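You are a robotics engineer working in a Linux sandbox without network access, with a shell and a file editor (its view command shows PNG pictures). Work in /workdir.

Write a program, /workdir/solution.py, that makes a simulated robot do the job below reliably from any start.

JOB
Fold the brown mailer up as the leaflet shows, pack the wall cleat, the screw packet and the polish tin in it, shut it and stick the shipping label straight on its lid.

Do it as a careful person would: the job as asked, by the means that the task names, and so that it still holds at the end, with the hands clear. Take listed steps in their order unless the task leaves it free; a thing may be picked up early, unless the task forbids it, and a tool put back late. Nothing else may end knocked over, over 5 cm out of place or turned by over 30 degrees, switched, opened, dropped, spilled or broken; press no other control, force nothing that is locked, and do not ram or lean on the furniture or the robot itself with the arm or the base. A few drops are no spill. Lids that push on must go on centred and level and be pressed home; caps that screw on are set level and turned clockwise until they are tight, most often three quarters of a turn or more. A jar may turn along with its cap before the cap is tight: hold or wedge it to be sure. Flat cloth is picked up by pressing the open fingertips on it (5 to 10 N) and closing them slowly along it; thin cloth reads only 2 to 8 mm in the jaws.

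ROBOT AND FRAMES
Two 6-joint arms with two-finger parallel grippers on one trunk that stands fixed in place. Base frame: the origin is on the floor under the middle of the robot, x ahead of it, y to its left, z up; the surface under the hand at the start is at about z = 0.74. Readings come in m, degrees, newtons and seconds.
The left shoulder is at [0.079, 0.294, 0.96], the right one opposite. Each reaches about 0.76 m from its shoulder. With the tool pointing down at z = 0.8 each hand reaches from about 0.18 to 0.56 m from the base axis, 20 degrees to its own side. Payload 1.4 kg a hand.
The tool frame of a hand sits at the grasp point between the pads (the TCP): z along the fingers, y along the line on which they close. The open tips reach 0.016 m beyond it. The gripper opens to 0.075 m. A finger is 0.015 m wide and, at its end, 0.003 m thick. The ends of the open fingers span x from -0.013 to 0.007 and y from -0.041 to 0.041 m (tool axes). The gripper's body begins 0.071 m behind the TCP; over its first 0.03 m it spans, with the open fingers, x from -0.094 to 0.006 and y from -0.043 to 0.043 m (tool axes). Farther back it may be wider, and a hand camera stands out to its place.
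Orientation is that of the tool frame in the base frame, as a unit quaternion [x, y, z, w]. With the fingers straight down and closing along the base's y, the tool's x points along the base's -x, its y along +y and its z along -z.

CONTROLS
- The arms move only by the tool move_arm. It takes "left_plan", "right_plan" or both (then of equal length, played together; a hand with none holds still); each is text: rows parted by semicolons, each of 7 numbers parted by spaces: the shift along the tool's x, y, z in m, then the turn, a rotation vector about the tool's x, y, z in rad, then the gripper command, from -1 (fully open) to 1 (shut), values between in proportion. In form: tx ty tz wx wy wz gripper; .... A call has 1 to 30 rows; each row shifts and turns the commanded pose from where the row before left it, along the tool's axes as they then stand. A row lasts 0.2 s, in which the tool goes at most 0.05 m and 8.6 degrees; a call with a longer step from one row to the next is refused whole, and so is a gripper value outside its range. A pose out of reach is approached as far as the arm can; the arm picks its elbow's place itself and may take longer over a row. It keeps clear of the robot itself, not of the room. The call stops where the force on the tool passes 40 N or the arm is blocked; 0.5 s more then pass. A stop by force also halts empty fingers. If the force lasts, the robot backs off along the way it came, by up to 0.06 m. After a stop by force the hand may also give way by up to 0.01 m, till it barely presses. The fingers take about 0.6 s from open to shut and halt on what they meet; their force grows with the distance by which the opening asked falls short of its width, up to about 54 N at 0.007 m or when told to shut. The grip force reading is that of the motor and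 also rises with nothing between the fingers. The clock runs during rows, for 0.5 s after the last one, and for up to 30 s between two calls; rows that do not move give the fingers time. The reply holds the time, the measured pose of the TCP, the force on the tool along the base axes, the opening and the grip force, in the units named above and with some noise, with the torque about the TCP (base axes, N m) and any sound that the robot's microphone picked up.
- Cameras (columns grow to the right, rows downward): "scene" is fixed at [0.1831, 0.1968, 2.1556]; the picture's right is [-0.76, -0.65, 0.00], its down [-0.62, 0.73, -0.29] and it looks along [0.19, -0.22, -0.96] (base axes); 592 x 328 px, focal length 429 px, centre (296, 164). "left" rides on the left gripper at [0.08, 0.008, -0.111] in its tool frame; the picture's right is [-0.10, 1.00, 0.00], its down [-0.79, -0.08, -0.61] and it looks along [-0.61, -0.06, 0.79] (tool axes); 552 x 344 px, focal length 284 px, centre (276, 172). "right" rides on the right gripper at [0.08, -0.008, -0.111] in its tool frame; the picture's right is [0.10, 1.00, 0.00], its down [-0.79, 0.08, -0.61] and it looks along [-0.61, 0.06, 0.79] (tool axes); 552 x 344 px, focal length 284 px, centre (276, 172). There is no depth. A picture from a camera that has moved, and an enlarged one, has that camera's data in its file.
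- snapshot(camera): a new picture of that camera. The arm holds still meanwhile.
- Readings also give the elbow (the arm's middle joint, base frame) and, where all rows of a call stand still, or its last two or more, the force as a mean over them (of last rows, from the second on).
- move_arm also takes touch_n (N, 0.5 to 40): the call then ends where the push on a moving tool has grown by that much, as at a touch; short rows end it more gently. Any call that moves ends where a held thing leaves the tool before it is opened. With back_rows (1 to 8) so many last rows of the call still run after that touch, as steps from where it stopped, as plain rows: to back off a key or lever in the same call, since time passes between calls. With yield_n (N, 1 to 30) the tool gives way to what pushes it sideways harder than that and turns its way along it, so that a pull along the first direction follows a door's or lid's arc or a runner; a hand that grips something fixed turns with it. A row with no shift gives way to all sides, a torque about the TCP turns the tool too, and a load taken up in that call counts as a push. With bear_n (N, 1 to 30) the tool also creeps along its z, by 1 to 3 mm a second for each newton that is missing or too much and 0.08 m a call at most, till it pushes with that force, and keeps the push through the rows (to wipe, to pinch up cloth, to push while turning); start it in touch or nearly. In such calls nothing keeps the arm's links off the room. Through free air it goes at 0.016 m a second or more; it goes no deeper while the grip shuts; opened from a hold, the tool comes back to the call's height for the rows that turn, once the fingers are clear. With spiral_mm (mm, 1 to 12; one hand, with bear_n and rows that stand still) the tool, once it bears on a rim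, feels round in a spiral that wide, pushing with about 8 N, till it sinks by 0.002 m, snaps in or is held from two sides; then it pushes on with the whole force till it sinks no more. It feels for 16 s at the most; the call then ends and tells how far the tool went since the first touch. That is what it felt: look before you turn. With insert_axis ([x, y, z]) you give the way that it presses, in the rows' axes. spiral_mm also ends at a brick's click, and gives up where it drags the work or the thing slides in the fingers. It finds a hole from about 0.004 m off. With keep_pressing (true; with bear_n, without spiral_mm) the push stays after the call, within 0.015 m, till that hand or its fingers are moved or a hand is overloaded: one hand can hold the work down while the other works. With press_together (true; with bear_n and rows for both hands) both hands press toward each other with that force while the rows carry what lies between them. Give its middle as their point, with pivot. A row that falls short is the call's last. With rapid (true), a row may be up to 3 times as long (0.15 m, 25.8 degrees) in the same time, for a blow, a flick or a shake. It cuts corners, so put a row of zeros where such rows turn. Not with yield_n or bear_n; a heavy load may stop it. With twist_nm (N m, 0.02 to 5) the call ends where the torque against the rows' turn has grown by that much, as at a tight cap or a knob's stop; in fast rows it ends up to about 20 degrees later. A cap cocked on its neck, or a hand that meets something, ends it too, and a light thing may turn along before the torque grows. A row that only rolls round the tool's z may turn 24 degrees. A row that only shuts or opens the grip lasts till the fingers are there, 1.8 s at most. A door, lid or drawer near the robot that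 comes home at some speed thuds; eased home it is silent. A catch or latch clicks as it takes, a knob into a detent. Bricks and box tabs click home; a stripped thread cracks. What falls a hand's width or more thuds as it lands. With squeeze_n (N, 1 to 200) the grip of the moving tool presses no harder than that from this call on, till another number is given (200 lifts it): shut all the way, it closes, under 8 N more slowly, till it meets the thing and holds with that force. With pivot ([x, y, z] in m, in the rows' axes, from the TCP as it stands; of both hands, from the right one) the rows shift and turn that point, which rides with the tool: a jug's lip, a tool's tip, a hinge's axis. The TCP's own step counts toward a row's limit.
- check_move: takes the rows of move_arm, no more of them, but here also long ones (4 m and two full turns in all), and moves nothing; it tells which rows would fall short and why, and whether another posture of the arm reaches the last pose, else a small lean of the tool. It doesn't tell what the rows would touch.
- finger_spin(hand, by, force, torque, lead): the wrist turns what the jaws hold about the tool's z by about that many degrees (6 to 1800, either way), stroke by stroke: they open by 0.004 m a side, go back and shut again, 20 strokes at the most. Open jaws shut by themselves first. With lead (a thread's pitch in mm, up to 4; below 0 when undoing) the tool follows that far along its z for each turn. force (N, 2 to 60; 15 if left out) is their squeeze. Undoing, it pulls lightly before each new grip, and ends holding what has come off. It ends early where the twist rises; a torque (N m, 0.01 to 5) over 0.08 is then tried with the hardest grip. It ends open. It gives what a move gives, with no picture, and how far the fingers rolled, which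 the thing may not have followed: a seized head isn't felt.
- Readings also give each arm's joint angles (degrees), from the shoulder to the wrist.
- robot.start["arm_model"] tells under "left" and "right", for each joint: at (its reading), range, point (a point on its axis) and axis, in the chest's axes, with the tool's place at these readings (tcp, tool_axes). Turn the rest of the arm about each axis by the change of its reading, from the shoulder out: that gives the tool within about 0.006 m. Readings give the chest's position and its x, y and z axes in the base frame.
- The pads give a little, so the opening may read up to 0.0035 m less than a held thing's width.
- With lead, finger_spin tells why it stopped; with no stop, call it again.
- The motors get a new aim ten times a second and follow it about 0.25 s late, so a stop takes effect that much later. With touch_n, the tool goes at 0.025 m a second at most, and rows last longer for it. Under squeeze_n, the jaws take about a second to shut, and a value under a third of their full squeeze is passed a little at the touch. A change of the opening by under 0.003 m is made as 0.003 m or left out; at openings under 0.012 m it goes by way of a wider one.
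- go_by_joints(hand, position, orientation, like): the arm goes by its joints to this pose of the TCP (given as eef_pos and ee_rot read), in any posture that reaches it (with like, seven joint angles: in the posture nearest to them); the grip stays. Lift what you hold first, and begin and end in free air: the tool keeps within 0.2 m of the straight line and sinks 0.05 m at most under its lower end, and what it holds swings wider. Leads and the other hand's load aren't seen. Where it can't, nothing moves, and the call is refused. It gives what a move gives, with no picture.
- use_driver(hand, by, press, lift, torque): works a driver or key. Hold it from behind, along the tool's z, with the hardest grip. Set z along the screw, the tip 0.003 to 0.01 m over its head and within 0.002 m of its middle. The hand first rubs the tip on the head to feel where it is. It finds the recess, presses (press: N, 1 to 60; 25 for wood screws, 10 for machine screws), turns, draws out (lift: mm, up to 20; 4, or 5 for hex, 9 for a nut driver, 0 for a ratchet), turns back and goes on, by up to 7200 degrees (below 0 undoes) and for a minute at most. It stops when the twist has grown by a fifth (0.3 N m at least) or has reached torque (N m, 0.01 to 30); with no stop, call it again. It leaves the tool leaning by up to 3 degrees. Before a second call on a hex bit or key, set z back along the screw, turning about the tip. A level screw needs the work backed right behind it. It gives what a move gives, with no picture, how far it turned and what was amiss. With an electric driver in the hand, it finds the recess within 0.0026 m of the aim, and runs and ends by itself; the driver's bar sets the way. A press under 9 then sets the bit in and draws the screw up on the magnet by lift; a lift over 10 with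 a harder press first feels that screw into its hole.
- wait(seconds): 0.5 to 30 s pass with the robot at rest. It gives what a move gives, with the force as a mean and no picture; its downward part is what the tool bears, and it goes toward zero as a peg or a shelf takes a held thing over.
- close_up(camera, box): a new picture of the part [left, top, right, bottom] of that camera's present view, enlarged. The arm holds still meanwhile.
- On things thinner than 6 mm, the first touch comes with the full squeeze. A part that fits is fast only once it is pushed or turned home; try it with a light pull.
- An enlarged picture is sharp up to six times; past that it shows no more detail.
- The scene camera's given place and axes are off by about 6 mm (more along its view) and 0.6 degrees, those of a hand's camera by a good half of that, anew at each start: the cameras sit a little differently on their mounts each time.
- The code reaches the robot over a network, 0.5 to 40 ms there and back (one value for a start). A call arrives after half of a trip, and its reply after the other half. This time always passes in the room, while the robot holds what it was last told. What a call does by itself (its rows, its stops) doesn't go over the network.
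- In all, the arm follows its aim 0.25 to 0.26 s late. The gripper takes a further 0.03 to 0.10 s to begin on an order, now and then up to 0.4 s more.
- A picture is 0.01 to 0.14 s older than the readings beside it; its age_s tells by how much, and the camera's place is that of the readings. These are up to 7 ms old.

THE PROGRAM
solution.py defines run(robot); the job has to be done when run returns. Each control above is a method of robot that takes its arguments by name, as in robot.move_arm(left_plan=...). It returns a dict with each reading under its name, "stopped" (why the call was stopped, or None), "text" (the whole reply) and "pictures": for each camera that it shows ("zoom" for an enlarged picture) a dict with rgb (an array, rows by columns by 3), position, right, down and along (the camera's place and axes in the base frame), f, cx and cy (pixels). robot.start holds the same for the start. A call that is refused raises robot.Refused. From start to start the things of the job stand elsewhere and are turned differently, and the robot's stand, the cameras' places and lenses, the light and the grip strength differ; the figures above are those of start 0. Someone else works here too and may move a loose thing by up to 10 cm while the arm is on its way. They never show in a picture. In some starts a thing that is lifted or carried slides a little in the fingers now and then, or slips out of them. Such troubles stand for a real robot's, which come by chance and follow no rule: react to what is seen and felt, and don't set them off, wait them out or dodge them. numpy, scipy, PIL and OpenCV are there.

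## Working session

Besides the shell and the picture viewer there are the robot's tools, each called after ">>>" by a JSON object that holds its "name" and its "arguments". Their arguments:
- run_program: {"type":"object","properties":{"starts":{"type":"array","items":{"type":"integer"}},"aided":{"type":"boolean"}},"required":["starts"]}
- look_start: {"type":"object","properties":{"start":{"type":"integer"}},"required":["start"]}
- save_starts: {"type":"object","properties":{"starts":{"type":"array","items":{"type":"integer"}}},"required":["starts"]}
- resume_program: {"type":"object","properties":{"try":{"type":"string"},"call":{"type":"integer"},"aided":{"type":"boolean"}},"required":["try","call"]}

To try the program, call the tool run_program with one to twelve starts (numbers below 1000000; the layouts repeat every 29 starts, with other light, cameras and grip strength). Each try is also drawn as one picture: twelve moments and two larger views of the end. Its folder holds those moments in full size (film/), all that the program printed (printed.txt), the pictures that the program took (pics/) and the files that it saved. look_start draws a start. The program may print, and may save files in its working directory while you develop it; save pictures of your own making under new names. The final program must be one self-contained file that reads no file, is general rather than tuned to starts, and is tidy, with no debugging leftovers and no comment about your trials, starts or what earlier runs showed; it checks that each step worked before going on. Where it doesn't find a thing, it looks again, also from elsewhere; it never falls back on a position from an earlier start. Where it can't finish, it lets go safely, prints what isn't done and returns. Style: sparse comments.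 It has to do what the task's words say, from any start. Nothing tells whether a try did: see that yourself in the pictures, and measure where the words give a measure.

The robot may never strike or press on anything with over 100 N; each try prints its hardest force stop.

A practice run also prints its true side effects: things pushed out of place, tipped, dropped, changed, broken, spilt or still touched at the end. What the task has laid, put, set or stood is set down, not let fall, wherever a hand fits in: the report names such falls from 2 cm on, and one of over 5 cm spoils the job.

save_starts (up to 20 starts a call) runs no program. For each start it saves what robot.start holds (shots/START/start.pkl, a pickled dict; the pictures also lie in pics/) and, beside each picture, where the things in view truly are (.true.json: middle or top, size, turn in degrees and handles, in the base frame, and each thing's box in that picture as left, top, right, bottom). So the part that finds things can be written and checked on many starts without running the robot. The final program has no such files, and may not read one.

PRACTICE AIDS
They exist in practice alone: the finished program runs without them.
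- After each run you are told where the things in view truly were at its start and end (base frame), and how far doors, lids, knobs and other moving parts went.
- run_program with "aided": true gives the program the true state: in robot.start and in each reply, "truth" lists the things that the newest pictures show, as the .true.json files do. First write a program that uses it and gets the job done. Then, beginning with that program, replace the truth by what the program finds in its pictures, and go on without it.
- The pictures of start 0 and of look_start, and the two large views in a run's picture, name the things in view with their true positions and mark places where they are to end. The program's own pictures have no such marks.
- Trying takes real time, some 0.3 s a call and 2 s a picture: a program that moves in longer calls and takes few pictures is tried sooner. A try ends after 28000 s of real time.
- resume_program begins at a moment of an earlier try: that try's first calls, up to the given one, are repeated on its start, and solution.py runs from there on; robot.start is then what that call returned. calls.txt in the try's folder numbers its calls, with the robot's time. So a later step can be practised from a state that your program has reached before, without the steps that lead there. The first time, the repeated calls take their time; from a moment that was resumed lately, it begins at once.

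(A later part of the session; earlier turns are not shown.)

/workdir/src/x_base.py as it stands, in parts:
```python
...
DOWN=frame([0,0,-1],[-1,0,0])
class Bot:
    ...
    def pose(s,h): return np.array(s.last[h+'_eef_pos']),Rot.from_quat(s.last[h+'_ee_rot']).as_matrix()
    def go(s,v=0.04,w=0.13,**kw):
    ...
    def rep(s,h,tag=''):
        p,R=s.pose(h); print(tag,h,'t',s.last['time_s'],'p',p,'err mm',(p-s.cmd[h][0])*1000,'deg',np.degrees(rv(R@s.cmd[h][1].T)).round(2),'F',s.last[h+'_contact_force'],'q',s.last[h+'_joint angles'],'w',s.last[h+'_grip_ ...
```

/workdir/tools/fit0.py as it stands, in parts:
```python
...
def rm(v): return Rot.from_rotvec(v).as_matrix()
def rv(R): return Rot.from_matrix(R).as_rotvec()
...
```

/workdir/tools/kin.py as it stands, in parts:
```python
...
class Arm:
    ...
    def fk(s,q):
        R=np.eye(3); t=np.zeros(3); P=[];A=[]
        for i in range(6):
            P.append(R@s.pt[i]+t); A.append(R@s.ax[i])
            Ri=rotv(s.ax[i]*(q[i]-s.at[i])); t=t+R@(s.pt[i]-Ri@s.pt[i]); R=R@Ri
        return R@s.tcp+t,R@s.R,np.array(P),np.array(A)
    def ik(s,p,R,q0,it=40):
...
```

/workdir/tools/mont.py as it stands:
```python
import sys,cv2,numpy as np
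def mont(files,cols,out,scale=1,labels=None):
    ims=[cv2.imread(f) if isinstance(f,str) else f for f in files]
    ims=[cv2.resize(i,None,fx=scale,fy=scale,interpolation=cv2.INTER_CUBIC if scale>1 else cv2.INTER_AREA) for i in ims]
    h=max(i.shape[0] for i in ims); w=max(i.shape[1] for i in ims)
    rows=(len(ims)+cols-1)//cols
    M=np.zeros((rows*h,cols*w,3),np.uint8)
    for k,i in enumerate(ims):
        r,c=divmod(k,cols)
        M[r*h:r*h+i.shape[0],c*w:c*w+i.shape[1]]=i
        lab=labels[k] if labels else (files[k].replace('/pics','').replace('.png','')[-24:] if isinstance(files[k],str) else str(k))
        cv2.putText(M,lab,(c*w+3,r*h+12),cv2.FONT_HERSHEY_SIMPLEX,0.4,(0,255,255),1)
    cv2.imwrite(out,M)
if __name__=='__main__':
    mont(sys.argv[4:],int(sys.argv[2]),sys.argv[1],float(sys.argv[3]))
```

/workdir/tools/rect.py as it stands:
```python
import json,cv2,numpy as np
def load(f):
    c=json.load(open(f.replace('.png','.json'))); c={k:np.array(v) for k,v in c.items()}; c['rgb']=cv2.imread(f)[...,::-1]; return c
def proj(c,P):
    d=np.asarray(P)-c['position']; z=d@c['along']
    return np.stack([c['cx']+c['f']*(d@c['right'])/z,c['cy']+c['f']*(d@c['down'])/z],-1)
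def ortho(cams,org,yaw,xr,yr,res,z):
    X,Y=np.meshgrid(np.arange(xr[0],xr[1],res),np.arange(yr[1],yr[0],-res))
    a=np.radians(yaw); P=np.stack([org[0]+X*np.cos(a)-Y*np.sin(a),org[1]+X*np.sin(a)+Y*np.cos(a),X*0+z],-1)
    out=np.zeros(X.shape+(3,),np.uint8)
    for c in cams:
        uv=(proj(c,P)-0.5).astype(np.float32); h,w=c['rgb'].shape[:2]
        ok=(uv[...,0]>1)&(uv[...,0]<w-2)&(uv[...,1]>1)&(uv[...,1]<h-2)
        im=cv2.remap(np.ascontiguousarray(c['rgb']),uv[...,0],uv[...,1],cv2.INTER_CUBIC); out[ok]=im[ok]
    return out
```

View /workdir/v/a.png

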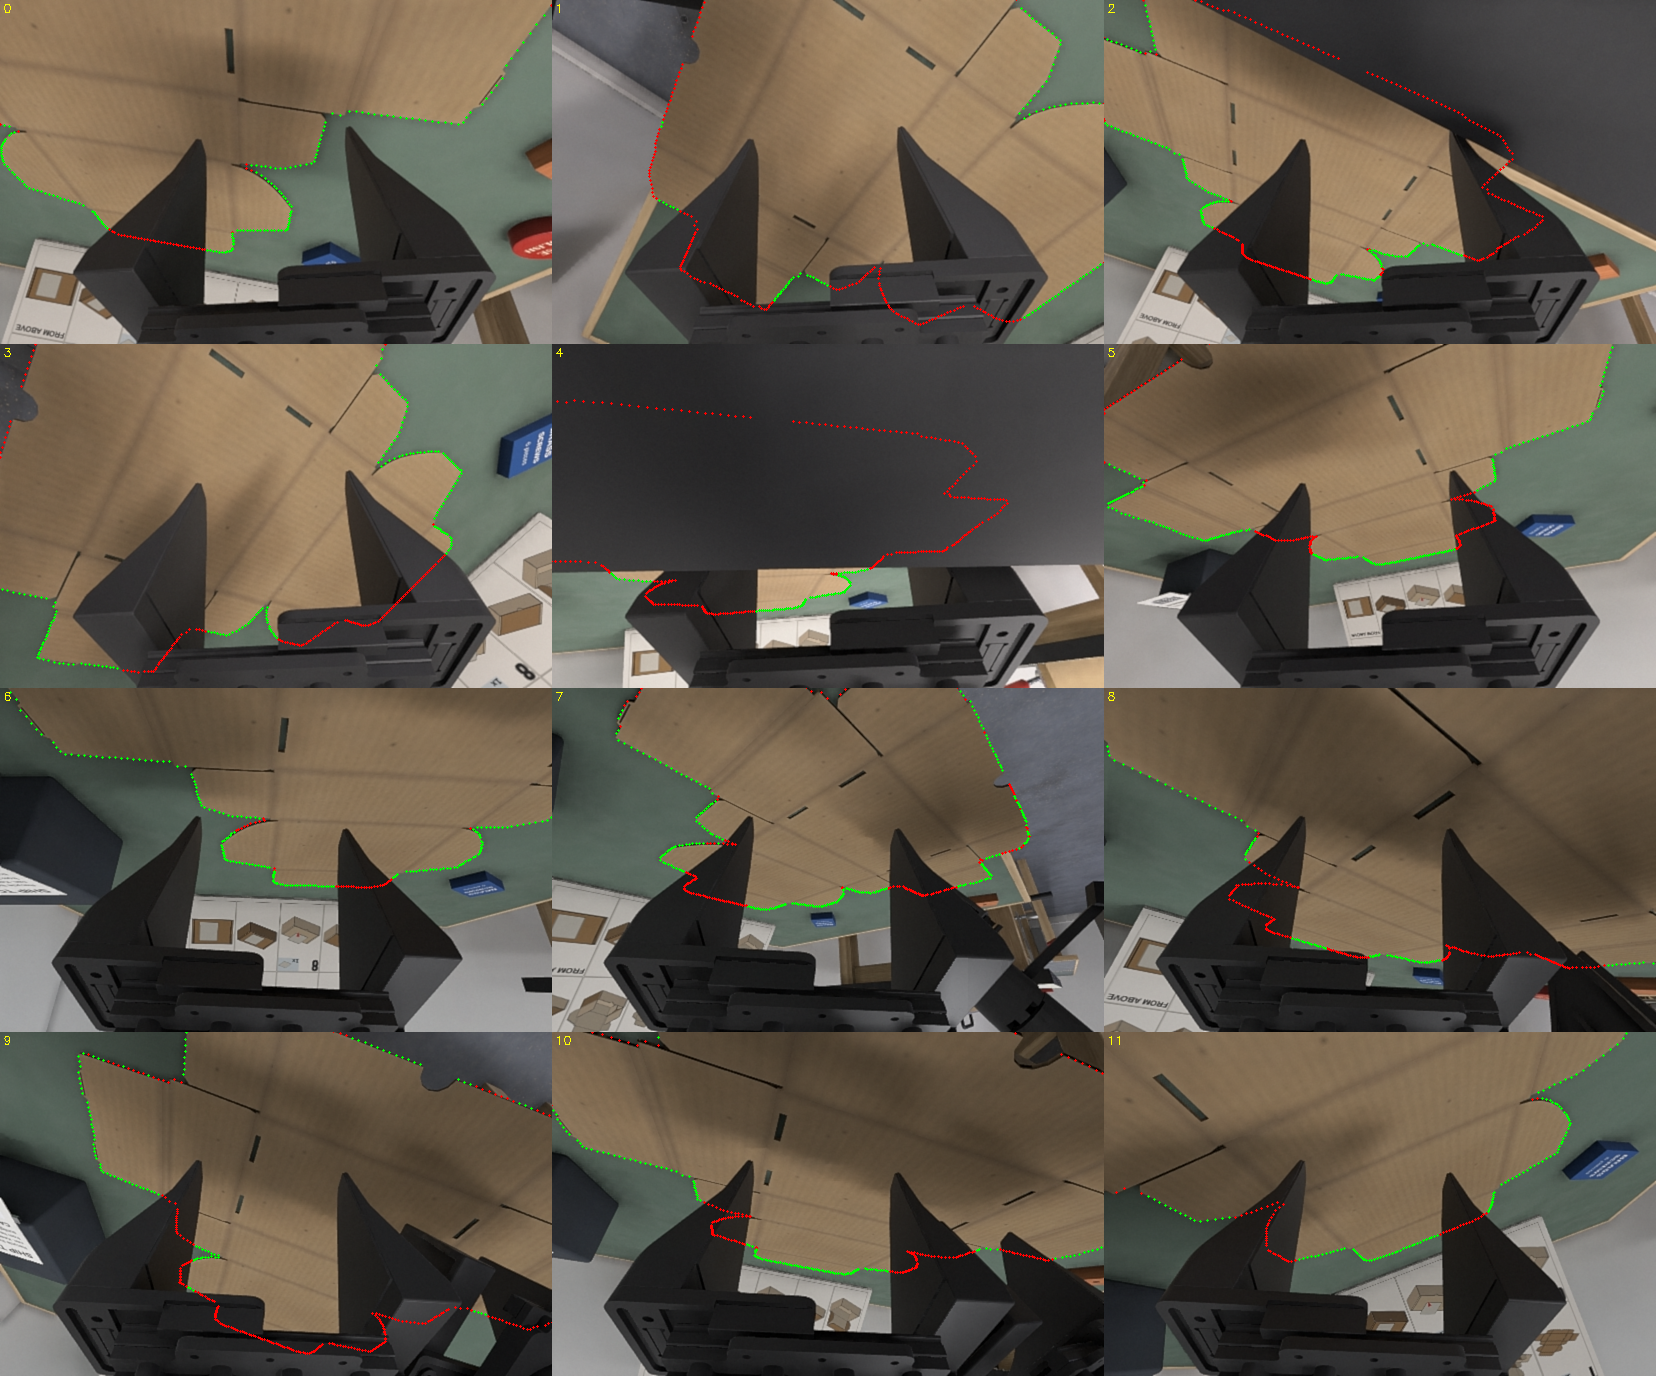

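```bash
cd /workdir && cat > tools/cal2.py <<'E'
import sys; sys.path.insert(0,'tools')
from kin import *
from fit0 import rm,rv
import pickle
from scipy.optimize import least_squares
np.set_printoptions(precision=2,suppress=True,linewidth=200)
s0=pickle.load(open('shots/0/start.pkl','rb'))
out=pickle.load(open(sys.argv[1]+'/calfit.pkl','rb'))
MASS=[0.2,1.47,0.98,0.47,0.4,0.7]
def grav(A,q):
    p,R,P,Ax=A.fk(q)
    com=[P[1],(P[1]+P[2])/2,(P[2]+P[3])/2,(P[3]+P[4])/2,(P[4]+P[5])/2,P[5]+R[:,2]*0.035]
    return np.array([sum(np.cross(com[j]-P[i],[0,0,-9.81*MASS[j]])@Ax[i] for j in range(i,6)) for i in range(6)])
for h in ('left','right'):
    A=Arm(s0['arm_model'][h],np.array([0,0,0.96]))
    D=[o for o in out if o[0]==h and o[7]<0.003]
    Q=[A.ik(o[2],o[3],np.radians(o[1][[0,1,3,4,5,6]]))[0] for o in D]
    G=np.array([grav(A,q) for q in Q])
    def res(x,mode):
        r=[]
        for o,q,g in zip(D,Q,G):
            dq=x[:6].copy()
            if mode>=1: dq+=x[12:18]*g
            if mode>=2: dq+=x[18:24]*np.tanh(g/0.05)
            p,R,_,_=A.fk(q+dq); p=p+R@x[6:9]; R=R@rm(x[9:12])
            r.append(np.r_[(o[4]-p)*1000,np.degrees(rv(R.T@o[5]))*4])
        return np.r_[np.ravel(r),x[:6]/0.05,x[6:9]/0.004,x[9:12]/0.01,x[12:]/0.05]
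    for mode in (0,1,2):
        s=least_squares(res,np.zeros(24),args=(mode,)); r=s.fun[:len(D)*6].reshape(-1,6)
        print(h,mode,len(D),'rms',r.std(0)/[1,1,1,4,4,4],'off',np.degrees(s.x[:6]),'cam',s.x[6:9]*1000,np.degrees(s.x[9:12]),'comp',np.degrees(s.x[12:18]),'play',np.degrees(s.x[18:]))
    T=np.array([np.degrees(A.ik(o[4],o[5],q)[0]-q) for o,q in zip(D,Q)])
    for t,q,g in zip(T,Q,G): print(t,np.degrees(q).round(0),g)
E
python3 tools/cal2.py runs/006_start16
```

```text
left 0 21 rms [1.36 1.57 1.81 0.33 0.26 0.26] off [-1.46  0.96 -0.36  1.57 -1.19 -0.65] cam [-3.72  0.36 -1.8 ] [ 0.11 -0.26  0.02] comp [0. 0. 0. 0. 0. 0.] play [0. 0. 0. 0. 0. 0.]
left 1 21 rms [1.28 1.45 1.49 0.36 0.22 0.21] off [-1.42  1.69 -1.18  1.7  -1.15 -0.59] cam [-3.75  0.64 -1.4 ] [ 0.17 -0.33  0.01] comp [ 0.   -0.06  0.1   0.35  0.28 -0.  ] play [0. 0. 0. 0. 0. 0.]
left 2 21 rms [1.28 1.47 1.5  0.35 0.22 0.21] off [-1.42  0.85 -0.6   1.7  -1.14 -0.59] cam [-3.79  0.61 -1.42] [ 0.17 -0.35  0.01] comp [-0.   -0.06  0.11  0.38 -0.39 -0.  ] play [-0.    0.85 -0.6  -0.02  0.15 -0.  ]
[-1.44  0.95 -1.85  2.97 -1.47 -0.59] [ 24.  28. 111.  25.  91.  38.] [ 0.    8.7   4.76  0.59 -0.01  0.  ]
[-2.06  2.01 -3.37  3.63 -2.38 -1.65] [ 38.  46.  70.  49.  94. -39.] [ 0.   11.67  5.54  0.56 -0.04  0.  ]
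[-1.63  1.54 -2.07  2.85 -1.36 -0.8 ] [ 25.  28. 108.  33.  70.  -7.] [0.   8.78 4.79 0.47 0.18 0.  ]
[-1.31  2.95 -5.04  1.3  -0.83 -0.3 ] [46. 58. 47. 87. 89. -5.] [ 0.   12.17  4.97 -0.13  0.01 -0.  ]
[-1.19  3.03 -5.29  1.23 -0.75 -0.18] [45. 58. 46. 87. 89. -6.] [ 0.   12.2   4.97 -0.13  0.01 -0.  ]
[-1.77  2.06 -3.06  3.07 -0.69 -0.53] [61. 61. 46. 84. 98. 59.] [ 0.   12.39  4.98 -0.11 -0.07  0.  ]
[-1.44  1.24 -1.32  2.1  -0.72 -0.69] [ 51.  43.  65.  74. 102.  56.] [ 0.   10.97  5.2   0.12 -0.11  0.  ]
[-2.19  0.57 -0.05  1.84 -0.98 -1.54] [ 62.   6. 128.  32.  99.  91.] [ 0.    5.83  4.91  0.52 -0.08  0.  ]
[-1.63  0.82 -0.54  0.8  -0.54 -0.38] [ 63.  50.  58.  87. 107. 105.] [ 0.   11.36  4.88 -0.21 -0.15  0.  ]
[-1.59  0.93 -0.66  1.72 -0.65 -0.35] [ 66.  53.  57.  83. 120.  96.] [ 0.   11.69  4.91 -0.16 -0.27  0.  ]
[-2.15  0.55  0.28  1.21 -1.06 -1.53] [ 69.   5. 133.  28. 118. 112.] [ 0.    5.5   4.77  0.53 -0.25  0.  ]
[-1.52  1.41 -1.99  1.95 -1.27 -0.81] [ 48.  44.  73.  67. 107.   4.] [ 0.   10.92  5.02  0.07 -0.16  0.  ]
[-2.28  0.64 -0.23  0.74 -1.89 -2.  ] [ 53.   4. 134.  18. 121.  21.] [ 0.    5.57  4.92  0.73 -0.26  0.  ]
[-1.48  1.14 -1.13  2.11 -1.5  -1.01] [47. 24. 98. 30. 97. 11.] [ 0.    9.21  5.71  0.86 -0.06  0.  ]
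[-1.37  1.28 -1.68  2.81 -1.03 -0.59] [ 47.  30. 100.  30.  87.  -3.] [0.   9.51 5.27 0.69 0.03 0.  ]
[-1.78  0.86 -0.56  1.44 -1.72 -1.33] [ 48.   8. 124.  19. 112.  24.] [ 0.    6.49  5.36  0.87 -0.18  0.  ]
[-1.54  1.72 -2.71  2.96 -1.17 -0.74] [39. 49. 68. 58. 86. -6.] [ 0.   11.69  5.26  0.3   0.04  0.  ]
[-1.55  0.81 -0.57  1.68 -1.25 -1.15] [ 53.  40.  84.  45. 113.  41.] [ 0.   10.67  5.21  0.44 -0.21  0.  ]
[-1.9   0.73 -0.5   1.65 -1.44 -1.39] [ 52.   3. 131.  23. 107.  33.] [ 0.    5.62  5.1   0.72 -0.15  0.  ]
[-1.7   1.42 -1.95  2.38 -1.   -0.88] [30. 25. 97. 58. 90. 53.] [ 0.    8.63  4.98  0.16 -0.   -0.  ]
[-2.4   0.56 -0.35  1.58 -2.28 -1.65] [ 48.  19. 138. -16. 106.  38.] [ 0.    6.87  4.12  1.07 -0.12  0.  ]
right 0 24 rms [1.19 1.61 1.41 0.17 0.31 0.32] off [ 0.51 -0.46  1.27 -2.37  0.33  1.81] cam [ 2.02  2.48 -7.02] [ 0.25 -0.38  0.03] comp [0. 0. 0. 0. 0. 0.] play [0. 0. 0. 0. 0. 0.]
right 1 24 rms [1.06 1.42 1.2  0.22 0.28 0.33] off [ 0.47 -1.53  1.2  -2.08  0.28  1.76] cam [ 1.83  2.7  -4.89] [ 0.26 -0.52  0.03] comp [-0.    0.08  0.01  0.39  1.32 -0.  ] play [0. 0. 0. 0. 0. 0.]
right 2 24 rms [0.96 1.48 1.16 0.23 0.27 0.33] off [ 0.48 -0.76  0.65 -2.22  0.29  1.77] cam [ 1.92  2.63 -4.96] [ 0.27 -0.49  0.03] comp [-0.    0.08 -0.    0.23  0.66 -0.  ] play [-0.   -0.76  0.65  0.21  0.11 -0.02]
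[ 1.55 -2.13  1.77 -1.12  1.07  2.69] [ 31.  21. 118.  16. 101.  25.] [ 0.    8.03  4.91  0.78 -0.09  0.  ]
[ 0.94 -3.97  7.05 -4.67  0.5   2.72] [ 32.  71.  28.  83. 104.  35.] [ 0.   13.23  5.19  0.1  -0.13  0.  ]
[ 1.05 -1.58  1.54 -2.    0.73  2.62] [36. 39. 98. 49. 87. 36.] [ 0.    9.62  4.27  0.01  0.03 -0.  ]
[ 1.06 -2.62  4.16 -4.09  0.2   2.26] [ 34.  41.  83.  56.  98. -17.] [ 0.   10.55  4.92  0.15 -0.08 -0.  ]
[ 0.75 -2.93  1.78 -0.84  0.65  2.09] [ 21.   2. 136.  22.  75. -24.] [0.   5.21 4.87 0.66 0.14 0.  ]
[ 0.47 -2.52  2.67 -2.15  0.87  1.86] [ 24.  28. 129.  -3.  63.  -5.] [0.   7.86 3.91 0.81 0.23 0.  ]
[ 1.26 -1.12  1.3  -1.13  0.61  2.99] [ 40.  45.  82.  47. 121.  48.] [ 0.   11.    4.95  0.29 -0.28  0.  ]
[ 0.6  -2.89  4.21 -3.28  0.58  1.82] [26. 47. 61. 58. 74.  5.] [ 0.   11.79  5.61  0.53  0.15  0.  ]
[ 1.3  -2.26  2.1  -1.37  0.92  2.81] [ 33.  25. 127.   8.  95.  -5.] [ 0.    7.63  4.05  0.68 -0.04  0.  ]
[ 0.95 -1.93  1.68 -1.51  1.05  2.47] [ 41.  23. 113.  33.  77.  -3.] [0.   8.09 4.78 0.46 0.12 0.  ]
[ 0.26 -2.54  2.85 -2.09  0.47  1.59] [ 17.  30.  99.  31.  63. -34.] [0.   9.46 5.26 0.65 0.23 0.  ]
[ 1.51 -2.68  1.52 -0.87  0.76  2.74] [ 25.   8. 136.  23.  88.  19.] [0.   5.64 4.43 0.52 0.02 0.  ]
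[ 1.3  -1.13  0.96 -1.31  1.11  3.43] [ 46.  27. 105.  52. 102.  29.] [ 0.    8.46  4.57  0.07 -0.12  0.  ]
[ 2.3  -1.74  1.13 -0.5   1.19  3.25] [ 45.  16. 133.  13. 108.  32.] [ 0.    6.52  4.2   0.62 -0.17  0.  ]
[ 0.69 -2.11  2.6  -3.02  1.    2.73] [43. 41. 93. 58. 91. 18.] [ 0.    9.82  4.29 -0.14 -0.01 -0.  ]
[ 0.57 -2.33  2.5  -2.17  0.6   1.66] [ 11.  20. 123.  -2.  74.  21.] [0.   7.96 5.05 1.08 0.12 0.  ]
[ 1.85 -1.77  1.18 -0.7   1.2   3.13] [ 47.  18. 131.  12. 106.  25.] [ 0.    6.88  4.28  0.66 -0.14  0.  ]
[ 1.99 -1.94  1.29 -0.8   1.65  2.51] [ 43.   6. 130.   9.  96.  27.] [ 0.    6.2   5.33  1.02 -0.05  0.  ]
[ 1.87 -2.32  2.01 -1.13  1.22  2.56] [ 36.  15. 144. -15. 105.  -8.] [ 0.    6.11  3.94  1.03 -0.12  0.  ]
[ 2.   -1.35  0.67 -0.15  1.2   3.41] [ 46.  12. 128.  22. 118.  51.] [ 0.    6.53  4.7   0.61 -0.24  0.  ]
[ 0.89 -1.91  2.1  -1.94  1.08  2.12] [31. 38. 99. 18. 90. 48.] [ 0.   10.24  5.05  0.79  0.    0.  ]
[ 2.2  -1.5   0.77 -0.25  1.4   3.38] [ 46.  10. 133.  15. 112.  50.] [ 0.    6.12  4.59  0.68 -0.19  0.  ]
[ 0.26 -2.36  2.93 -2.21  0.42  1.42] [ 17.  34. 108.  13.  62. -45.] [0.   9.54 4.74 0.75 0.23 0.  ]
[ 0.71 -2.8   3.47 -3.4   0.75  2.27] [16. 50. 84. 51. 68. 14.] [ 0.   10.95  4.43  0.04  0.21 -0.  ]
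```

```bash
cd /workdir && cat > src/x1.py <<'E'
def run(robot):
    b=Bot(robot); log=[]
    def extra(r): print('   TXT',[l for l in r['text'].split('\n') if not l.startswith(('left_','right_','time','chest'))])
    for h in ('left','right'):
        log.append(robot.close_up(camera=h,box=[150,90,390,240])['pictures']['zoom'])
    h='left'
    P=np.array([0.5,0.24,0.80])
    extra(b.go(left=(P,DOWN))); b.rep(h)
    for k in range(2): b.last=robot.wait(seconds=0.5); b.rep(h,'wait')
    for d in ([0.002,0,0],[0.002,0,0],[0.002,0,0],[-0.002,0,0],[-0.002,0,0],[-0.002,0,0],[0,0.004,0],[0,-0.004,0],[0,0,-0.004],[0,0,0.004]):
        P=P+d; b.go(left=(P,DOWN)); b.rep(h,str(d))
    b.go(left=(P,DOWN,1)); robot.close_up(camera=h,box=[200,90,360,190])
    for k in range(14):
        P=P+[0,0,-0.03 if k==0 else -0.004]; b.go(left=(P,DOWN)); b.rep(h,'dn')
    P[2]=0.79; b.go(left=(P,DOWN)); b.rep(h,'up')
    P[2]=0.74; extra(b.go(left=(P,DOWN),touch_n=3,v=0.003)); b.rep(h,'touch')
    b.cmd[h]=b.pose(h)
    extra(b.go(left=b.cmd[h])); b.rep(h,'zero')
    r=robot.move_arm(left_plan=';'.join(['0 0 0 0 0 0 1']*8),bear_n=5); b.last=r; extra(r); b.rep(h,'bear')
    extra(b.go(left=b.cmd[h])); b.rep(h,'zero')
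    P=b.cmd[h][0]+[0,0,0.05]; extra(b.go(left=(P,b.cmd[h][1]))); b.rep(h,'up')
    extra(b.go(left=(np.array([0.8,0.24,0.85]),DOWN))); b.rep(h,'far')
    b.cmd[h]=b.pose(h); extra(b.go(left=(np.array([0.5,0.24,0.85]),DOWN))); b.rep(h,'back')
    r=robot.go_by_joints(hand='left',position=[0.45,0.24,0.85],orientation=[0,1,0,0]); b.last=r; extra(r); b.cmd[h]=(np.array([0.45,0.24,0.85]),DOWN); b.rep(h,'gbj')
    extra(b.go(left=(np.array([0.4,0.24,0.85]),DOWN))); b.rep(h,'back')
E
sed -i "s/,'q',s.last\[h+'_joint angles'\],'w',s.last\[h+'_grip_width'\])/)/" src/x_base.py
cat src/x_base.py src/x1.py > solution.py
```

```text
(no output)
```

>>> {"name": "run_program", "arguments": {"starts": [16]}}

```text
start 16: the program ran to its end; ended at 33 s after 41 calls; force stops 0; side effects: none; picture: runs/007_start16/film.png
truly, at the start (base frame, m): brown mailer middle [0.359, -0.008, 0.741], turned -86.0 degrees; wall cleat middle [0.361, 0.336, 0.748], turned 73.0 degrees; brown mailer inside top [0.363, -0.008, 0.743], turned -86.0 degrees; screw packet middle [0.631, 0.23, 0.748], turned -30.0 degrees; polish tin middle [0.496, 0.379, 0.748], turned -11.0 degrees; shipping label middle [0.49, -0.328, 0.815], turned -81.0 degrees; brown mailer left inner wall middle [0.345, 0.204, 0.741], turned to 0.0 degrees (shut 90.0, open 0.0); brown mailer left wall top middle [0.347, 0.167, 0.741], turned to 0.0 degrees (shut 90.0, open 0.0); brown mailer left outer wall middle [0.35, 0.129, 0.741], turned to 0.0 degrees (shut 90.0, open 0.0); brown mailer left front ear middle [0.252, 0.114, 0.741], turned to -0.0 degrees (shut 90.0, open 0.0); brown mailer left back ear middle [0.449, 0.128, 0.741], turned to 0.0 degrees (shut 90.0, open 0.0); brown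 mailer right inner wall middle [0.373, -0.221, 0.741], turned to 0.0 degrees (shut 90.0, open 0.0); label feeder middle [0.522, -0.323, 0.777], turned -81.0 degrees; brown mailer left lid wing middle [0.55, 0.123, 0.741], turned to 0.0 degrees (shut 90.0, open 0.0); brown mailer front wall middle [0.26, -0.015, 0.741], turned to 0.0 degrees (shut 90.0, open 0.0); brown mailer right wall top middle [0.371, -0.184, 0.741], turned to 0.0 degrees (shut 90.0, open 0.0)
truly, at the end (base frame, m): brown mailer middle [0.359, -0.008, 0.741], turned -86.0 degrees; wall cleat middle [0.361, 0.336, 0.748], turned 73.0 degrees; brown mailer inside top [0.363, -0.008, 0.743], turned -86.0 degrees; screw packet middle [0.631, 0.23, 0.748], turned -30.0 degrees; polish tin middle [0.496, 0.379, 0.748], turned -11.0 degrees; shipping label middle [0.49, -0.328, 0.815], turned -81.0 degrees; brown mailer left inner wall middle [0.345, 0.204, 0.741], turned to 0.0 degrees (shut 90.0, open 0.0); brown mailer left wall top middle [0.347, 0.167, 0.741], turned to 0.0 degrees (shut 90.0, open 0.0); brown mailer left outer wall middle [0.35, 0.129, 0.741], turned to 0.0 degrees (shut 90.0, open 0.0); brown mailer left back ear middle [0.449, 0.128, 0.741], turned to 0.0 degrees (shut 90.0, open 0.0); brown mailer left front ear middle [0.252, 0.114, 0.741], turned to -0.0 degrees (shut 90.0, open 0.0); brown mailer left lid wing middle [0.55, 0.123, 0.741], turned to 0.0 degrees (shut 90.0, open 0.0); brown mailer back wall middle [0.459, -0.002, 0.741], turned to -0.0 degrees (shut 90.0, open 0.0); brown mailer right inner wall middle [0.373, -0.221, 0.741], turned to 0.0 degrees (shut 90.0, open 0.0); brown mailer lid middle [0.557, 0.005, 0.741], turned to -0.0 degrees (shut 90.0,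 open 0.0); brown mailer front wall middle [0.26, -0.015, 0.741], turned to 0.0 degrees (shut 90.0, open 0.0)
truly, parts that move: brown mailer left inner wall turns from 90 (shut) to 0 (open) degrees: 0 at the start, 0 to 0 on the way, 0 at the end; brown mailer left wall top turns from 90 (shut) to 0 (open) degrees: 0 at the start, 0 to 0 on the way, 0 at the end; brown mailer left outer wall turns from 90 (shut) to 0 (open) degrees: 0 at the start, 0 to 0 on the way, 0 at the end; brown mailer left front ear turns from 90 (shut) to 0 (open) degrees: -0 at the start, -0 to -0 on the way, -0 at the end; brown mailer left back ear turns from 90 (shut) to 0 (open) degrees: 0 at the start, 0 to 0 on the way, 0 at the end; brown mailer right inner wall turns from 90 (shut) to 0 (open) degrees: 0 at the start, 0 to 0 on the way, 0 at the end; brown mailer left lid wing turns from 90 (shut) to 0 (open) degrees: 0 at the start, 0 to 0 on the way, 0 at the end; brown mailer front wall turns from 90 (shut) to 0 (open) degrees: 0 at the start, 0 to 0 on the way, 0 at the end
dn left t 21.3 p [0.4962 0.2416 0.7461] err mm [-3.8  1.6 20.1] deg [ 0.34  1.03 -0.11] F [1.5, 0.9, 29.6]
dn left t 22.0 p [0.4959 0.2418 0.7448] err mm [-4.1  1.8 22.8] deg [0.34 1.15 0.  ] F [-0.4, 0.7, 33.7]
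dn left t 22.7 p [0.4956 0.2419 0.744 ] err mm [-4.4  1.9 26. ] deg [0.34 1.26 0.  ] F [-0.2, 0.4, 37.4]
up left t 23.6 p [0.5021 0.2401 0.7862] err mm [ 2.1  0.1 -3.8] deg [ 0.   -0.92 -0.11] F [-0.3, 0.2, -1.6]
STOP stopped in row 2 (left hand): the force on the tool changed by as much as was asked; the commanded pose now lies on the row's line, as far along as the tool got
   TXT ["left joints allow a turn about the tool's z of: [130.0, -110.0]", "stopped in row 2 (left hand): the force on the tool changed by as much as was asked; the commanded pose now lies on the row's line, as far along as the tool got"]
touch left t 24.6 p [0.4994 0.2411 0.7867] err mm [-0.6  1.1 46.7] deg [ 0.11 -0.23 -0.11] F [2.0, 0.6, -0.2]
   TXT ["left joints allow a turn about the tool's z of: [130.0, -110.0]"]
zero left t 25.4 p [0.4993 0.2411 0.7867] err mm [-0.1  0.   0. ] deg [0. 0. 0.] F [2.0, -0.5, -0.1]
   TXT ["left joints allow a turn about the tool's z of: [130.0, -110.0]"]
bear left t 27.5 p [0.4981 0.2408 0.7733] err mm [ -1.3  -0.3 -13.4] deg [0.   0.23 0.  ] F [0.5, 0.3, 1.7]
   TXT ["left joints allow a turn about the tool's z of: [130.0, -110.0]"]
zero left t 28.2 p [0.4985 0.2408 0.773 ] err mm [ -0.9  -0.3 -13.7] deg [0.   0.11 0.  ] F [-0.6, -0.1, 1.6]
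   TXT ["left joints allow a turn about the tool's z of: [130.0, -110.0]"]
up left t 29.2 p [0.4998 0.2413 0.8178] err mm [  0.4   0.2 -18.9] deg [-0.11 -0.11 -0.  ] F [2.7, -0.9, -1.3]
   TXT ['left hand out of reach, approached as far as the arm can: row 2 (row 2: joint 4 at its end (1 is at the shoulder); short by 0.035 m and 0.0 degrees)', "left joints allow a turn about the tool's z of: [130.0, -110.0]"]
far left t 30.3 p [0.5562 0.2366 0.8231] err mm [-243.8   -3.4  -26.9] deg [-0.34 -4.47  0.23] F [-2.9, 0.6, 0.6]
   TXT ["left joints allow a turn about the tool's z of: [130.0, -110.0]"]
back left t 31.3 p [0.4797 0.2435 0.8529] err mm [-20.3   3.5   2.9] deg [ 0.8   5.96 -0.11] F [7.1, 0.2, -0.8]
   TXT []
gbj left t 32.4 p [0.4437 0.2426 0.8496] err mm [-6.3  2.6 -0.4] deg [ 0.34  1.95 -0.57] F [4.9, -0.5, 0.0]
   TXT ["left joints allow a turn about the tool's z of: [130.0, -110.0]"]
back left t 33.3 p [0.3973 0.2421 0.8497] err mm [-2.7  2.1 -0.3] deg [ 0.34  1.26 -0.57] F [4.0, 0.0, -0.5]
```

```bash
cd /workdir; cat runs/007*/printed.txt | cut -c1-420; python3 tools/mont.py v/a.png 3 1 runs/007*/pics/*zoom.png
```

```text
   TXT ["left joints allow a turn about the tool's z of: [130.0, -110.0]"]
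 left t 1.9 p [0.5023 0.2403 0.7994] err mm [ 2.3  0.3 -0.6] deg [ 0.11 -1.03  0.46] F [-6.9, 0.7, 1.0]
wait left t 2.9 p [0.5015 0.2408 0.7996] err mm [ 1.5  0.8 -0.4] deg [ 0.11 -0.69  0.34] F [-7.8, 1.2, 0.1]
wait left t 3.9 p [0.5016 0.2408 0.7996] err mm [ 1.6  0.8 -0.4] deg [ 0.11 -0.69  0.34] F [-7.3, 1.4, 0.1]
[0.002, 0, 0] left t 4.7 p [0.5034 0.2404 0.7999] err mm [ 1.4  0.4 -0.1] deg [ 0.11 -0.8   0.34] F [-8.0, 0.8, 0.8]
[0.002, 0, 0] left t 5.4 p [0.5055 0.2401 0.8003] err mm [1.5 0.1 0.3] deg [ 0.11 -0.8   0.23] F [-7.9, 0.6, 0.1]
[0.002, 0, 0] left t 6.1 p [0.5088 0.2398 0.8004] err mm [ 2.8 -0.2  0.4] deg [ 0.11 -0.92  0.34] F [-7.5, 1.4, 0.4]
[-0.002, 0, 0] left t 6.8 p [0.5032 0.2403 0.7973] err mm [-0.8  0.3 -2.7] deg [0.23 0.23 0.34] F [6.8, -1.3, -1.0]
[-0.002, 0, 0] left t 7.6 p [0.5008 0.2408 0.7972] err mm [-1.2  0.8 -2.8] deg [0.34 0.46 0.23] F [7.9, -0.6, -1.6]
[-0.002, 0, 0] left t 8.3 p [0.4993 0.2408 0.7978] err mm [-0.7  0.8 -2.2] deg [0.23 0.46 0.23] F [8.1, -1.2, -1.1]
[0, 0.004, 0] left t 9.0 p [0.4987 0.2445 0.7977] err mm [-1.3  0.5 -2.3] deg [0.34 0.46 0.23] F [7.5, -0.3, -0.6]
[0, -0.004, 0] left t 9.7 p [0.4985 0.2415 0.7981] err mm [-1.5  1.5 -1.9] deg [ 0.23  0.46 -0.11] F [-1.2, 0.9, -2.9]
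[0, 0, -0.004] left t 10.5 p [0.4992 0.2409 0.7977] err mm [-0.8  0.9  1.7] deg [ 0.23  0.23 -0.11] F [3.4, -0.1, 0.8]
[0, 0, 0.004] left t 11.2 p [0.5005 0.241  0.799 ] err mm [ 0.5  1.  -1. ] deg [ 0.23  0.   -0.11] F [0.0, -0.5, -1.3]
dn left t 13.1 p [0.4975 0.2407 0.7733] err mm [-2.5  0.7  3.3] deg [ 0.34  0.57 -0.23] F [0.0, 0.4, 1.7]
dn left t 13.8 p [0.5001 0.2404 0.7681] err mm [0.1 0.4 2.1] deg [ 0.23  0.   -0.23] F [-1.8, 1.2, 1.5]
dn left t 14.6 p [0.5002 0.2407 0.7644] err mm [0.2 0.7 2.4] deg [ 0.23 -0.11 -0.11] F [-1.2, 1.1, 1.4]
dn left t 15.3 p [0.5003 0.2408 0.7598] err mm [0.3 0.8 1.8] deg [ 0.23  0.11 -0.11] F [-4.9, -0.1, 1.5]
dn left t 16.1 p [0.5009 0.2405 0.7568] err mm [0.9 0.5 2.8] deg [ 0.23 -0.11 -0.11] F [-0.5, -0.5, 2.6]
dn left t 16.8 p [0.5008 0.2404 0.755 ] err mm [0.8 0.4 5. ] deg [ 0.23 -0.23 -0.23] F [6.4, -0.2, 7.5]
dn left t 17.5 p [0.5008 0.241  0.7541] err mm [0.8 1.  8.1] deg [ 0.23 -0.23 -0.11] F [4.5, -0.4, 12.1]
dn left t 18.3 p [0.5005 0.241  0.7533] err mm [ 0.5  1.  11.3] deg [ 0.23 -0.23 -0.11] F [2.6, 0.3, 16.1]
dn left t 19.0 p [0.5001 0.2407 0.752 ] err mm [ 0.1  0.7 14. ] deg [ 0.23  0.   -0.11] F [-1.3, 0.7, 21.8]
dn left t 19.8 p [0.4989 0.241  0.7506] err mm [-1.1  1.  16.6] deg [ 0.34  0.34 -0.11] F [1.3, 0.5, 26.1]
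dn left t 20.5 p [0.4977 0.241  0.7494] err mm [-2.3  1.  19.4] deg [ 0.34  0.46 -0.11] F [2.2, 0.7, 29.3]
dn left t 21.3 p [0.4962 0.2416 0.7461] err mm [-3.8  1.6 20.1] deg [ 0.34  1.03 -0.11] F [1.5, 0.9, 29.6]
dn left t 22.0 p [0.4959 0.2418 0.7448] err mm [-4.1  1.8 22.8] deg [0.34 1.15 0.  ] F [-0.4, 0.7, 33.7]
dn left t 22.7 p [0.4956 0.2419 0.744 ] err mm [-4.4  1.9 26. ] deg [0.34 1.26 0.  ] F [-0.2, 0.4, 37.4]
up left t 23.6 p [0.5021 0.2401 0.7862] err mm [ 2.1  0.1 -3.8] deg [ 0.   -0.92 -0.11] F [-0.3, 0.2, -1.6]
STOP stopped in row 2 (left hand): the force on the tool changed by as much as was asked; the commanded pose now lies on the row's line, as far along as the tool got
   TXT ["left joints allow a turn about the tool's z of: [130.0, -110.0]", "stopped in row 2 (left hand): the force on the tool changed by as much as was asked; the commanded pose now lies on the row's line, as far along as the tool got"]
touch left t 24.6 p [0.4994 0.2411 0.7867] err mm [-0.6  1.1 46.7] deg [ 0.11 -0.23 -0.11] F [2.0, 0.6, -0.2]
   TXT ["left joints allow a turn about the tool's z of: [130.0, -110.0]"]
zero left t 25.4 p [0.4993 0.2411 0.7867] err mm [-0.1  0.   0. ] deg [0. 0. 0.] F [2.0, -0.5, -0.1]
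   TXT ["left joints allow a turn about the tool's z of: [130.0, -110.0]"]
bear left t 27.5 p [0.4981 0.2408 0.7733] err mm [ -1.3  -0.3 -13.4] deg [0.   0.23 0.  ] F [0.5, 0.3, 1.7]
   TXT ["left joints allow a turn about the tool's z of: [130.0, -110.0]"]
zero left t 28.2 p [0.4985 0.2408 0.773 ] err mm [ -0.9  -0.3 -13.7] deg [0.   0.11 0.  ] F [-0.6, -0.1, 1.6]
   TXT ["left joints allow a turn about the tool's z of: [130.0, -110.0]"]
up left t 29.2 p [0.4998 0.2413 0.8178] err mm [  0.4   0.2 -18.9] deg [-0.11 -0.11 -0.  ] F [2.7, -0.9, -1.3]
   TXT ['left hand out of reach, approached as far as the arm can: row 2 (row 2: joint 4 at its end (1 is at the shoulder); short by 0.035 m and 0.0 degrees)', "left joints allow a turn about the tool's z of: [130.0, -110.0]"]
far left t 30.3 p [0.5562 0.2366 0.8231] err mm [-243.8   -3.4  -26.9] deg [-0.34 -4.47  0.23] F [-2.9, 0.6, 0.6]
   TXT ["left joints allow a turn about the tool's z of: [130.0, -110.0]"]
back left t 31.3 p [0.4797 0.2435 0.8529] err mm [-20.3   3.5   2.9] deg [ 0.8   5.96 -0.11] F [7.1, 0.2, -0.8]
   TXT []
gbj left t 32.4 p [0.4437 0.2426 0.8496] err mm [-6.3  2.6 -0.4] deg [ 0.34  1.95 -0.57] F [4.9, -0.5, 0.0]
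   TXT ["left joints allow a turn about the tool's z of: [130.0, -110.0]"]
back left t 33.3 p [0.3973 0.2421 0.8497] err mm [-2.7  2.1 -0.3] deg [ 0.34  1.26 -0.57] F [4.0, 0.0, -0.5]
```

View /workdir/v/a.png

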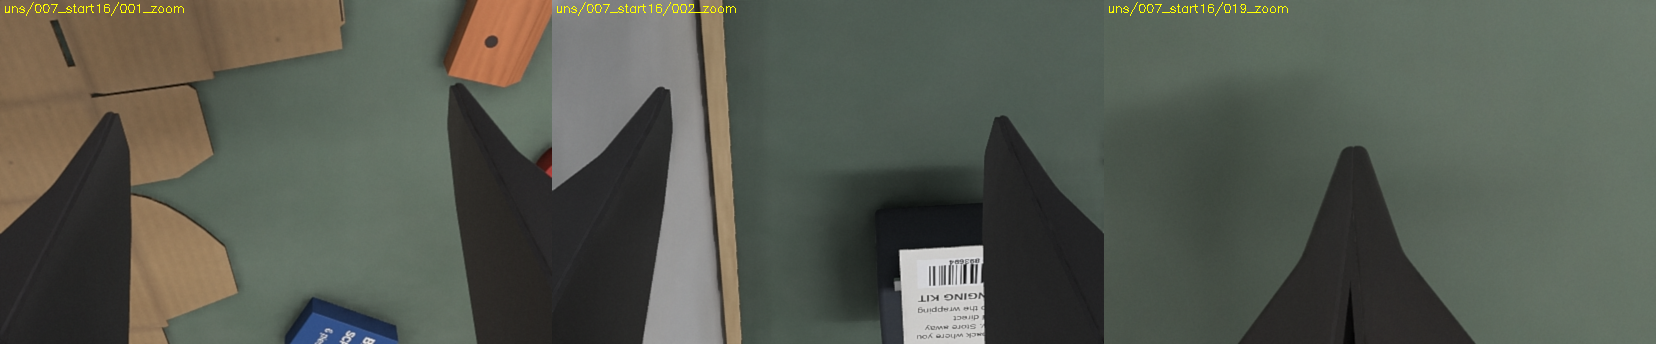

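```bash
cd /workdir && cat > src/a_geom.py <<'E'
"""Folds a roll-end mailer, packs it, shuts it and labels it with two arms."""
import cv2
import numpy as np
from scipy.ndimage import map_coordinates
from scipy.optimize import least_squares
from scipy.spatial.transform import Rotation

MM = 0.001
TABLE = 0.74
HANDS = ('left', 'right')
SIDE = {'left': 1, 'right': -1}
OTHER = {'left': 'right', 'right': 'left'}
EX, EY, EZ = np.eye(3)


class Trouble(Exception):
    """A step did not work."""


def vec(*values):
    return np.array(values, float)


def norm(v):
    return float(np.linalg.norm(v))


def unit(v):
    return np.asarray(v, float) / norm(v)


def cosd(a):
    return np.cos(np.radians(a))


def sind(a):
    return np.sin(np.radians(a))


def wrap(degrees, period=360):
    return (degrees + period / 2) % period - period / 2


def rot(rotvec):
    return cv2.Rodrigues(np.asarray(rotvec, float))[0]


def rotvec(matrix):
    return Rotation.from_matrix(matrix).as_rotvec()


def turn(axis, degrees):
    return rot(unit(axis) * np.radians(degrees))


def pose(R=None, p=(0, 0, 0)):
    T = np.eye(4)
    T[:3, 3] = p
    if R is not None:
        T[:3, :3] = R
    return T


def inv(T):
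    return pose(T[:3, :3].T, -T[:3, :3].T @ T[:3, 3])


def apply(T, points):
    return np.asarray(points, float) @ T[:3, :3].T + T[:3, 3]


def about(point, axis, degrees):
    R = turn(axis, degrees)
    return pose(R, point - R @ point)


def shifted(T, d):
    return pose(T[:3, :3], T[:3, 3] + d)


def nudge(x):
    return pose(rot(x[3:6]), x[:3])


def gap(A, B):
    """Shift and rotation vector that lead from pose A to pose B, in A's axes."""
    D = inv(A) @ B
    return np.r_[D[:3, 3], rotvec(D[:3, :3])]


def blend(A, B, t):
    R = A[:3, :3] @ rot(t * rotvec(A[:3, :3].T @ B[:3, :3]))
    return pose(R, A[:3, 3] + t * (B[:3, 3] - A[:3, 3]))


def axes(z, x):
    z = unit(z)
    x = unit(np.asarray(x, float) - z * np.dot(x, z))
    return np.c_[x, np.cross(z, x), z]


def on_table(x, y, yaw):
    return pose(turn(EZ, yaw), (x, y, TABLE))


def heading(T):
    return float(np.degrees(np.arctan2(T[1, 0], T[0, 0])))

E
cat > src/b_arm.py <<'E'

# ---------------------------------------------------------------- arms

TIP = vec(0, 0, 16) * MM
JAW = 0.075
MOVING = [0, 1, 3, 4, 5, 6]


def tool(R, at, point=TIP):
    """The hand's pose with axes R that puts its given point at a place."""
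    return pose(R, np.asarray(at, float) - R @ point)


class Arm:
    """Closed-form kinematics of one arm, with the offsets of its joint readings."""

    def __init__(self, hand, start):
        model = start['arm_model'][hand]
        points = np.array(model['point'])[MOVING] + start['chest position']
        self.hand, self.side = hand, SIDE[hand]
        self.limits = np.radians(np.array(model['range'])[MOVING])
        self.base = vec(points[0, 0], points[0, 1], points[1, 2])
        self.offset = np.zeros(6)
        self.lift = 0.0
        self.mount = np.eye(4)

    SHOULDER, UPPER, FORE, WRIST = 0.02, 0.264, vec(0.245, 0.06), 0.074
    HAND = vec(0.044, 0, 0.1663)

    def chain(self, q):
        """Tool pose and the places of shoulder, elbow, wrist pitch and wrist yaw."""
        R1 = rot(EZ * (-self.side * q[0]))
        shoulder = self.base + R1[:, 0] * self.SHOULDER
        elbow = shoulder + R1 @ vec(np.sin(q[1]), 0, np.cos(q[1])) * self.UPPER
        R3 = R1 @ rot(EY * (q[1] + q[2] - np.pi / 2))
        pitch = elbow + R3 @ vec(self.FORE[0], 0, self.FORE[1])
        R4 = R3 @ rot(EY * q[3])
        wrist = pitch + R4[:, 0] * self.WRIST
        R = R4 @ rot(EZ * (self.side * (q[4] - np.pi / 2))) @ rot(EX * (-self.side * q[5])) @ np.c_[-EZ, EY, EX]
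        return pose(R, wrist + R @ self.HAND), (shoulder, elbow, pitch, wrist), R4

    def forward(self, q):
        return self.chain(q)[0]

    def inverse(self, T):
        """Joint angles for a pose, and how far inside their ranges they are (degrees)."""
        R = T[:3, :3]
        w = T[:3, 3] - R @ self.HAND - self.base
        yaw = np.arctan2(w[1], w[0])
        R = rot(-EZ * yaw) @ R
        pitch = np.pi / 2 + np.arctan2(-R[0, 2], -R[2, 2])
        swing = np.arcsin(np.clip(R[1, 2], -1, 1))
        rest = rot(-EZ * swing) @ rot(-EY * pitch) @ R
        roll = np.arctan2(rest[2, 1], rest[1, 1])
        x = np.hypot(w[0], w[1]) - self.SHOULDER - self.WRIST * np.cos(pitch)
        z = w[2] + self.WRIST * np.sin(pitch)
        fore, reach = norm(self.FORE), np.hypot(x, z)
        c = (reach ** 2 - self.UPPER ** 2 - fore ** 2) / (2 * self.UPPER * fore)
        bend = np.arccos(np.clip(c, -1, 1))
        q1 = np.arctan2(x, z) - np.arctan2(fore * np.sin(bend), self.UPPER + fore * np.cos(bend))
        q2 = bend + np.arctan2(self.FORE[1], self.FORE[0])
        q = vec(-self.side * yaw, q1, q2, pitch - q1 - q2 + np.pi / 2,
                np.pi / 2 + self.side * swing, -self.side * roll)
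        room = np.minimum(q - self.limits[:, 0], self.limits[:, 1] - q).min()
        return q, float(np.degrees(min(room, bend - 0.3 - max(c - 1, 0))))

    def to_true(self, T):
        return shifted(self.forward(self.inverse(T)[0] + self.offset), EZ * self.lift)

    def to_read(self, T):
        return self.forward(self.inverse(shifted(T, -EZ * self.lift))[0] - self.offset)

    def room(self, T):
        return self.inverse(T)[1]

E
python3 - <<'E'
exec(open('/workdir/src/a_geom.py').read()+open('/workdir/src/b_arm.py').read())
import pickle
np.set_printoptions(precision=3,suppress=True,linewidth=200)
s0=pickle.load(open('/workdir/shots/0/start.pkl','rb'))
m,sc,log=pickle.load(open('/workdir/runs/006_start16/cal.pkl','rb'))
E=[];Q=[]
for h,cmd,rd,c in log:
    A=Arm(h,s0); q=np.radians(np.array(rd[h+'_joint angles'])[MOVING]); T=pose(Rotation.from_quat(rd[h+'_ee_rot']).as_matrix(),rd[h+'_eef_pos'])
    E.append(gap(A.forward(q),T)); Q.append(np.degrees(A.inverse(T)[0]-q)); assert norm(gap(A.forward(A.inverse(T)[0]),T))<1e-9
print(np.abs(E).max(0)*1000,np.mean(E,0)*1000,np.abs(Q).max(0))
import time; t=time.time(); [A.to_read(T) for _ in range(1000)]; print(time.time()-t)
# camera in tool frame
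for h in HANDS:
    X=[]
    for hh,cmd,rd,c in log:
        if hh==h:
            T=pose(Rotation.from_quat(rd[h+'_ee_rot']).as_matrix(),rd[h+'_eef_pos']); X.append(inv(T)@pose(np.c_[c['right'],c['down'],c['along']],c['position']))
    print(np.mean(X,0).round(5).tolist(),np.std(X,0).max())
E
```

```text
[0.648 0.677 0.613 2.069 2.543 2.485] [ 0.012 -0.14  -0.124  0.229  0.014 -0.254] [0.084 0.16  0.267 0.16  0.111 0.151]
0.09015440940856934
[[-0.09879, -0.78726, -0.60866, 0.08039], [0.99511, -0.07809, -0.06051, 0.00806], [0.0001, -0.61165, 0.79113, -0.11099], [0.0, 0.0, 0.0, 1.0]] 0.0010451251036481
[[0.09603, -0.78749, -0.6088, 0.08099], [0.99538, 0.07575, 0.05904, -0.00892], [-0.00037, -0.61165, 0.79111, -0.11103], [0.0, 0.0, 0.0, 1.0]] 0.0008449023524799632
```

```bash
cd /workdir && python3 - <<'E'
import sys; sys.path.insert(0,'tools')
from rect import *
from mont import mont
ims=[]
for i in range(29):
    c=load(f'shots/{i}/pics/000_scene.png')
    o=ortho([c],[0,0],-90,(-0.65,0.75),(0.0,1.1),0.004,0.74).copy()
    o=np.clip(o*(110/np.percentile(o[o.sum(2)>0],60)),0,255).astype(np.uint8)
    for y in (-0.3,0.3): cv2.circle(o,(int((0.65-y)/0.004),int((1.1-0.06)/0.004)),3,(255,0,0),-1)
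    for x in (0.2,0.4,0.6,0.8): o[int((1.1-x)/0.004),::6]=(255,255,0)
    o[::6,int(0.65/0.004)]=(255,255,0)
    ims.append(o[...,::-1])
mont(ims,5,'v/a.png')
E
```

```text
(no output)
```

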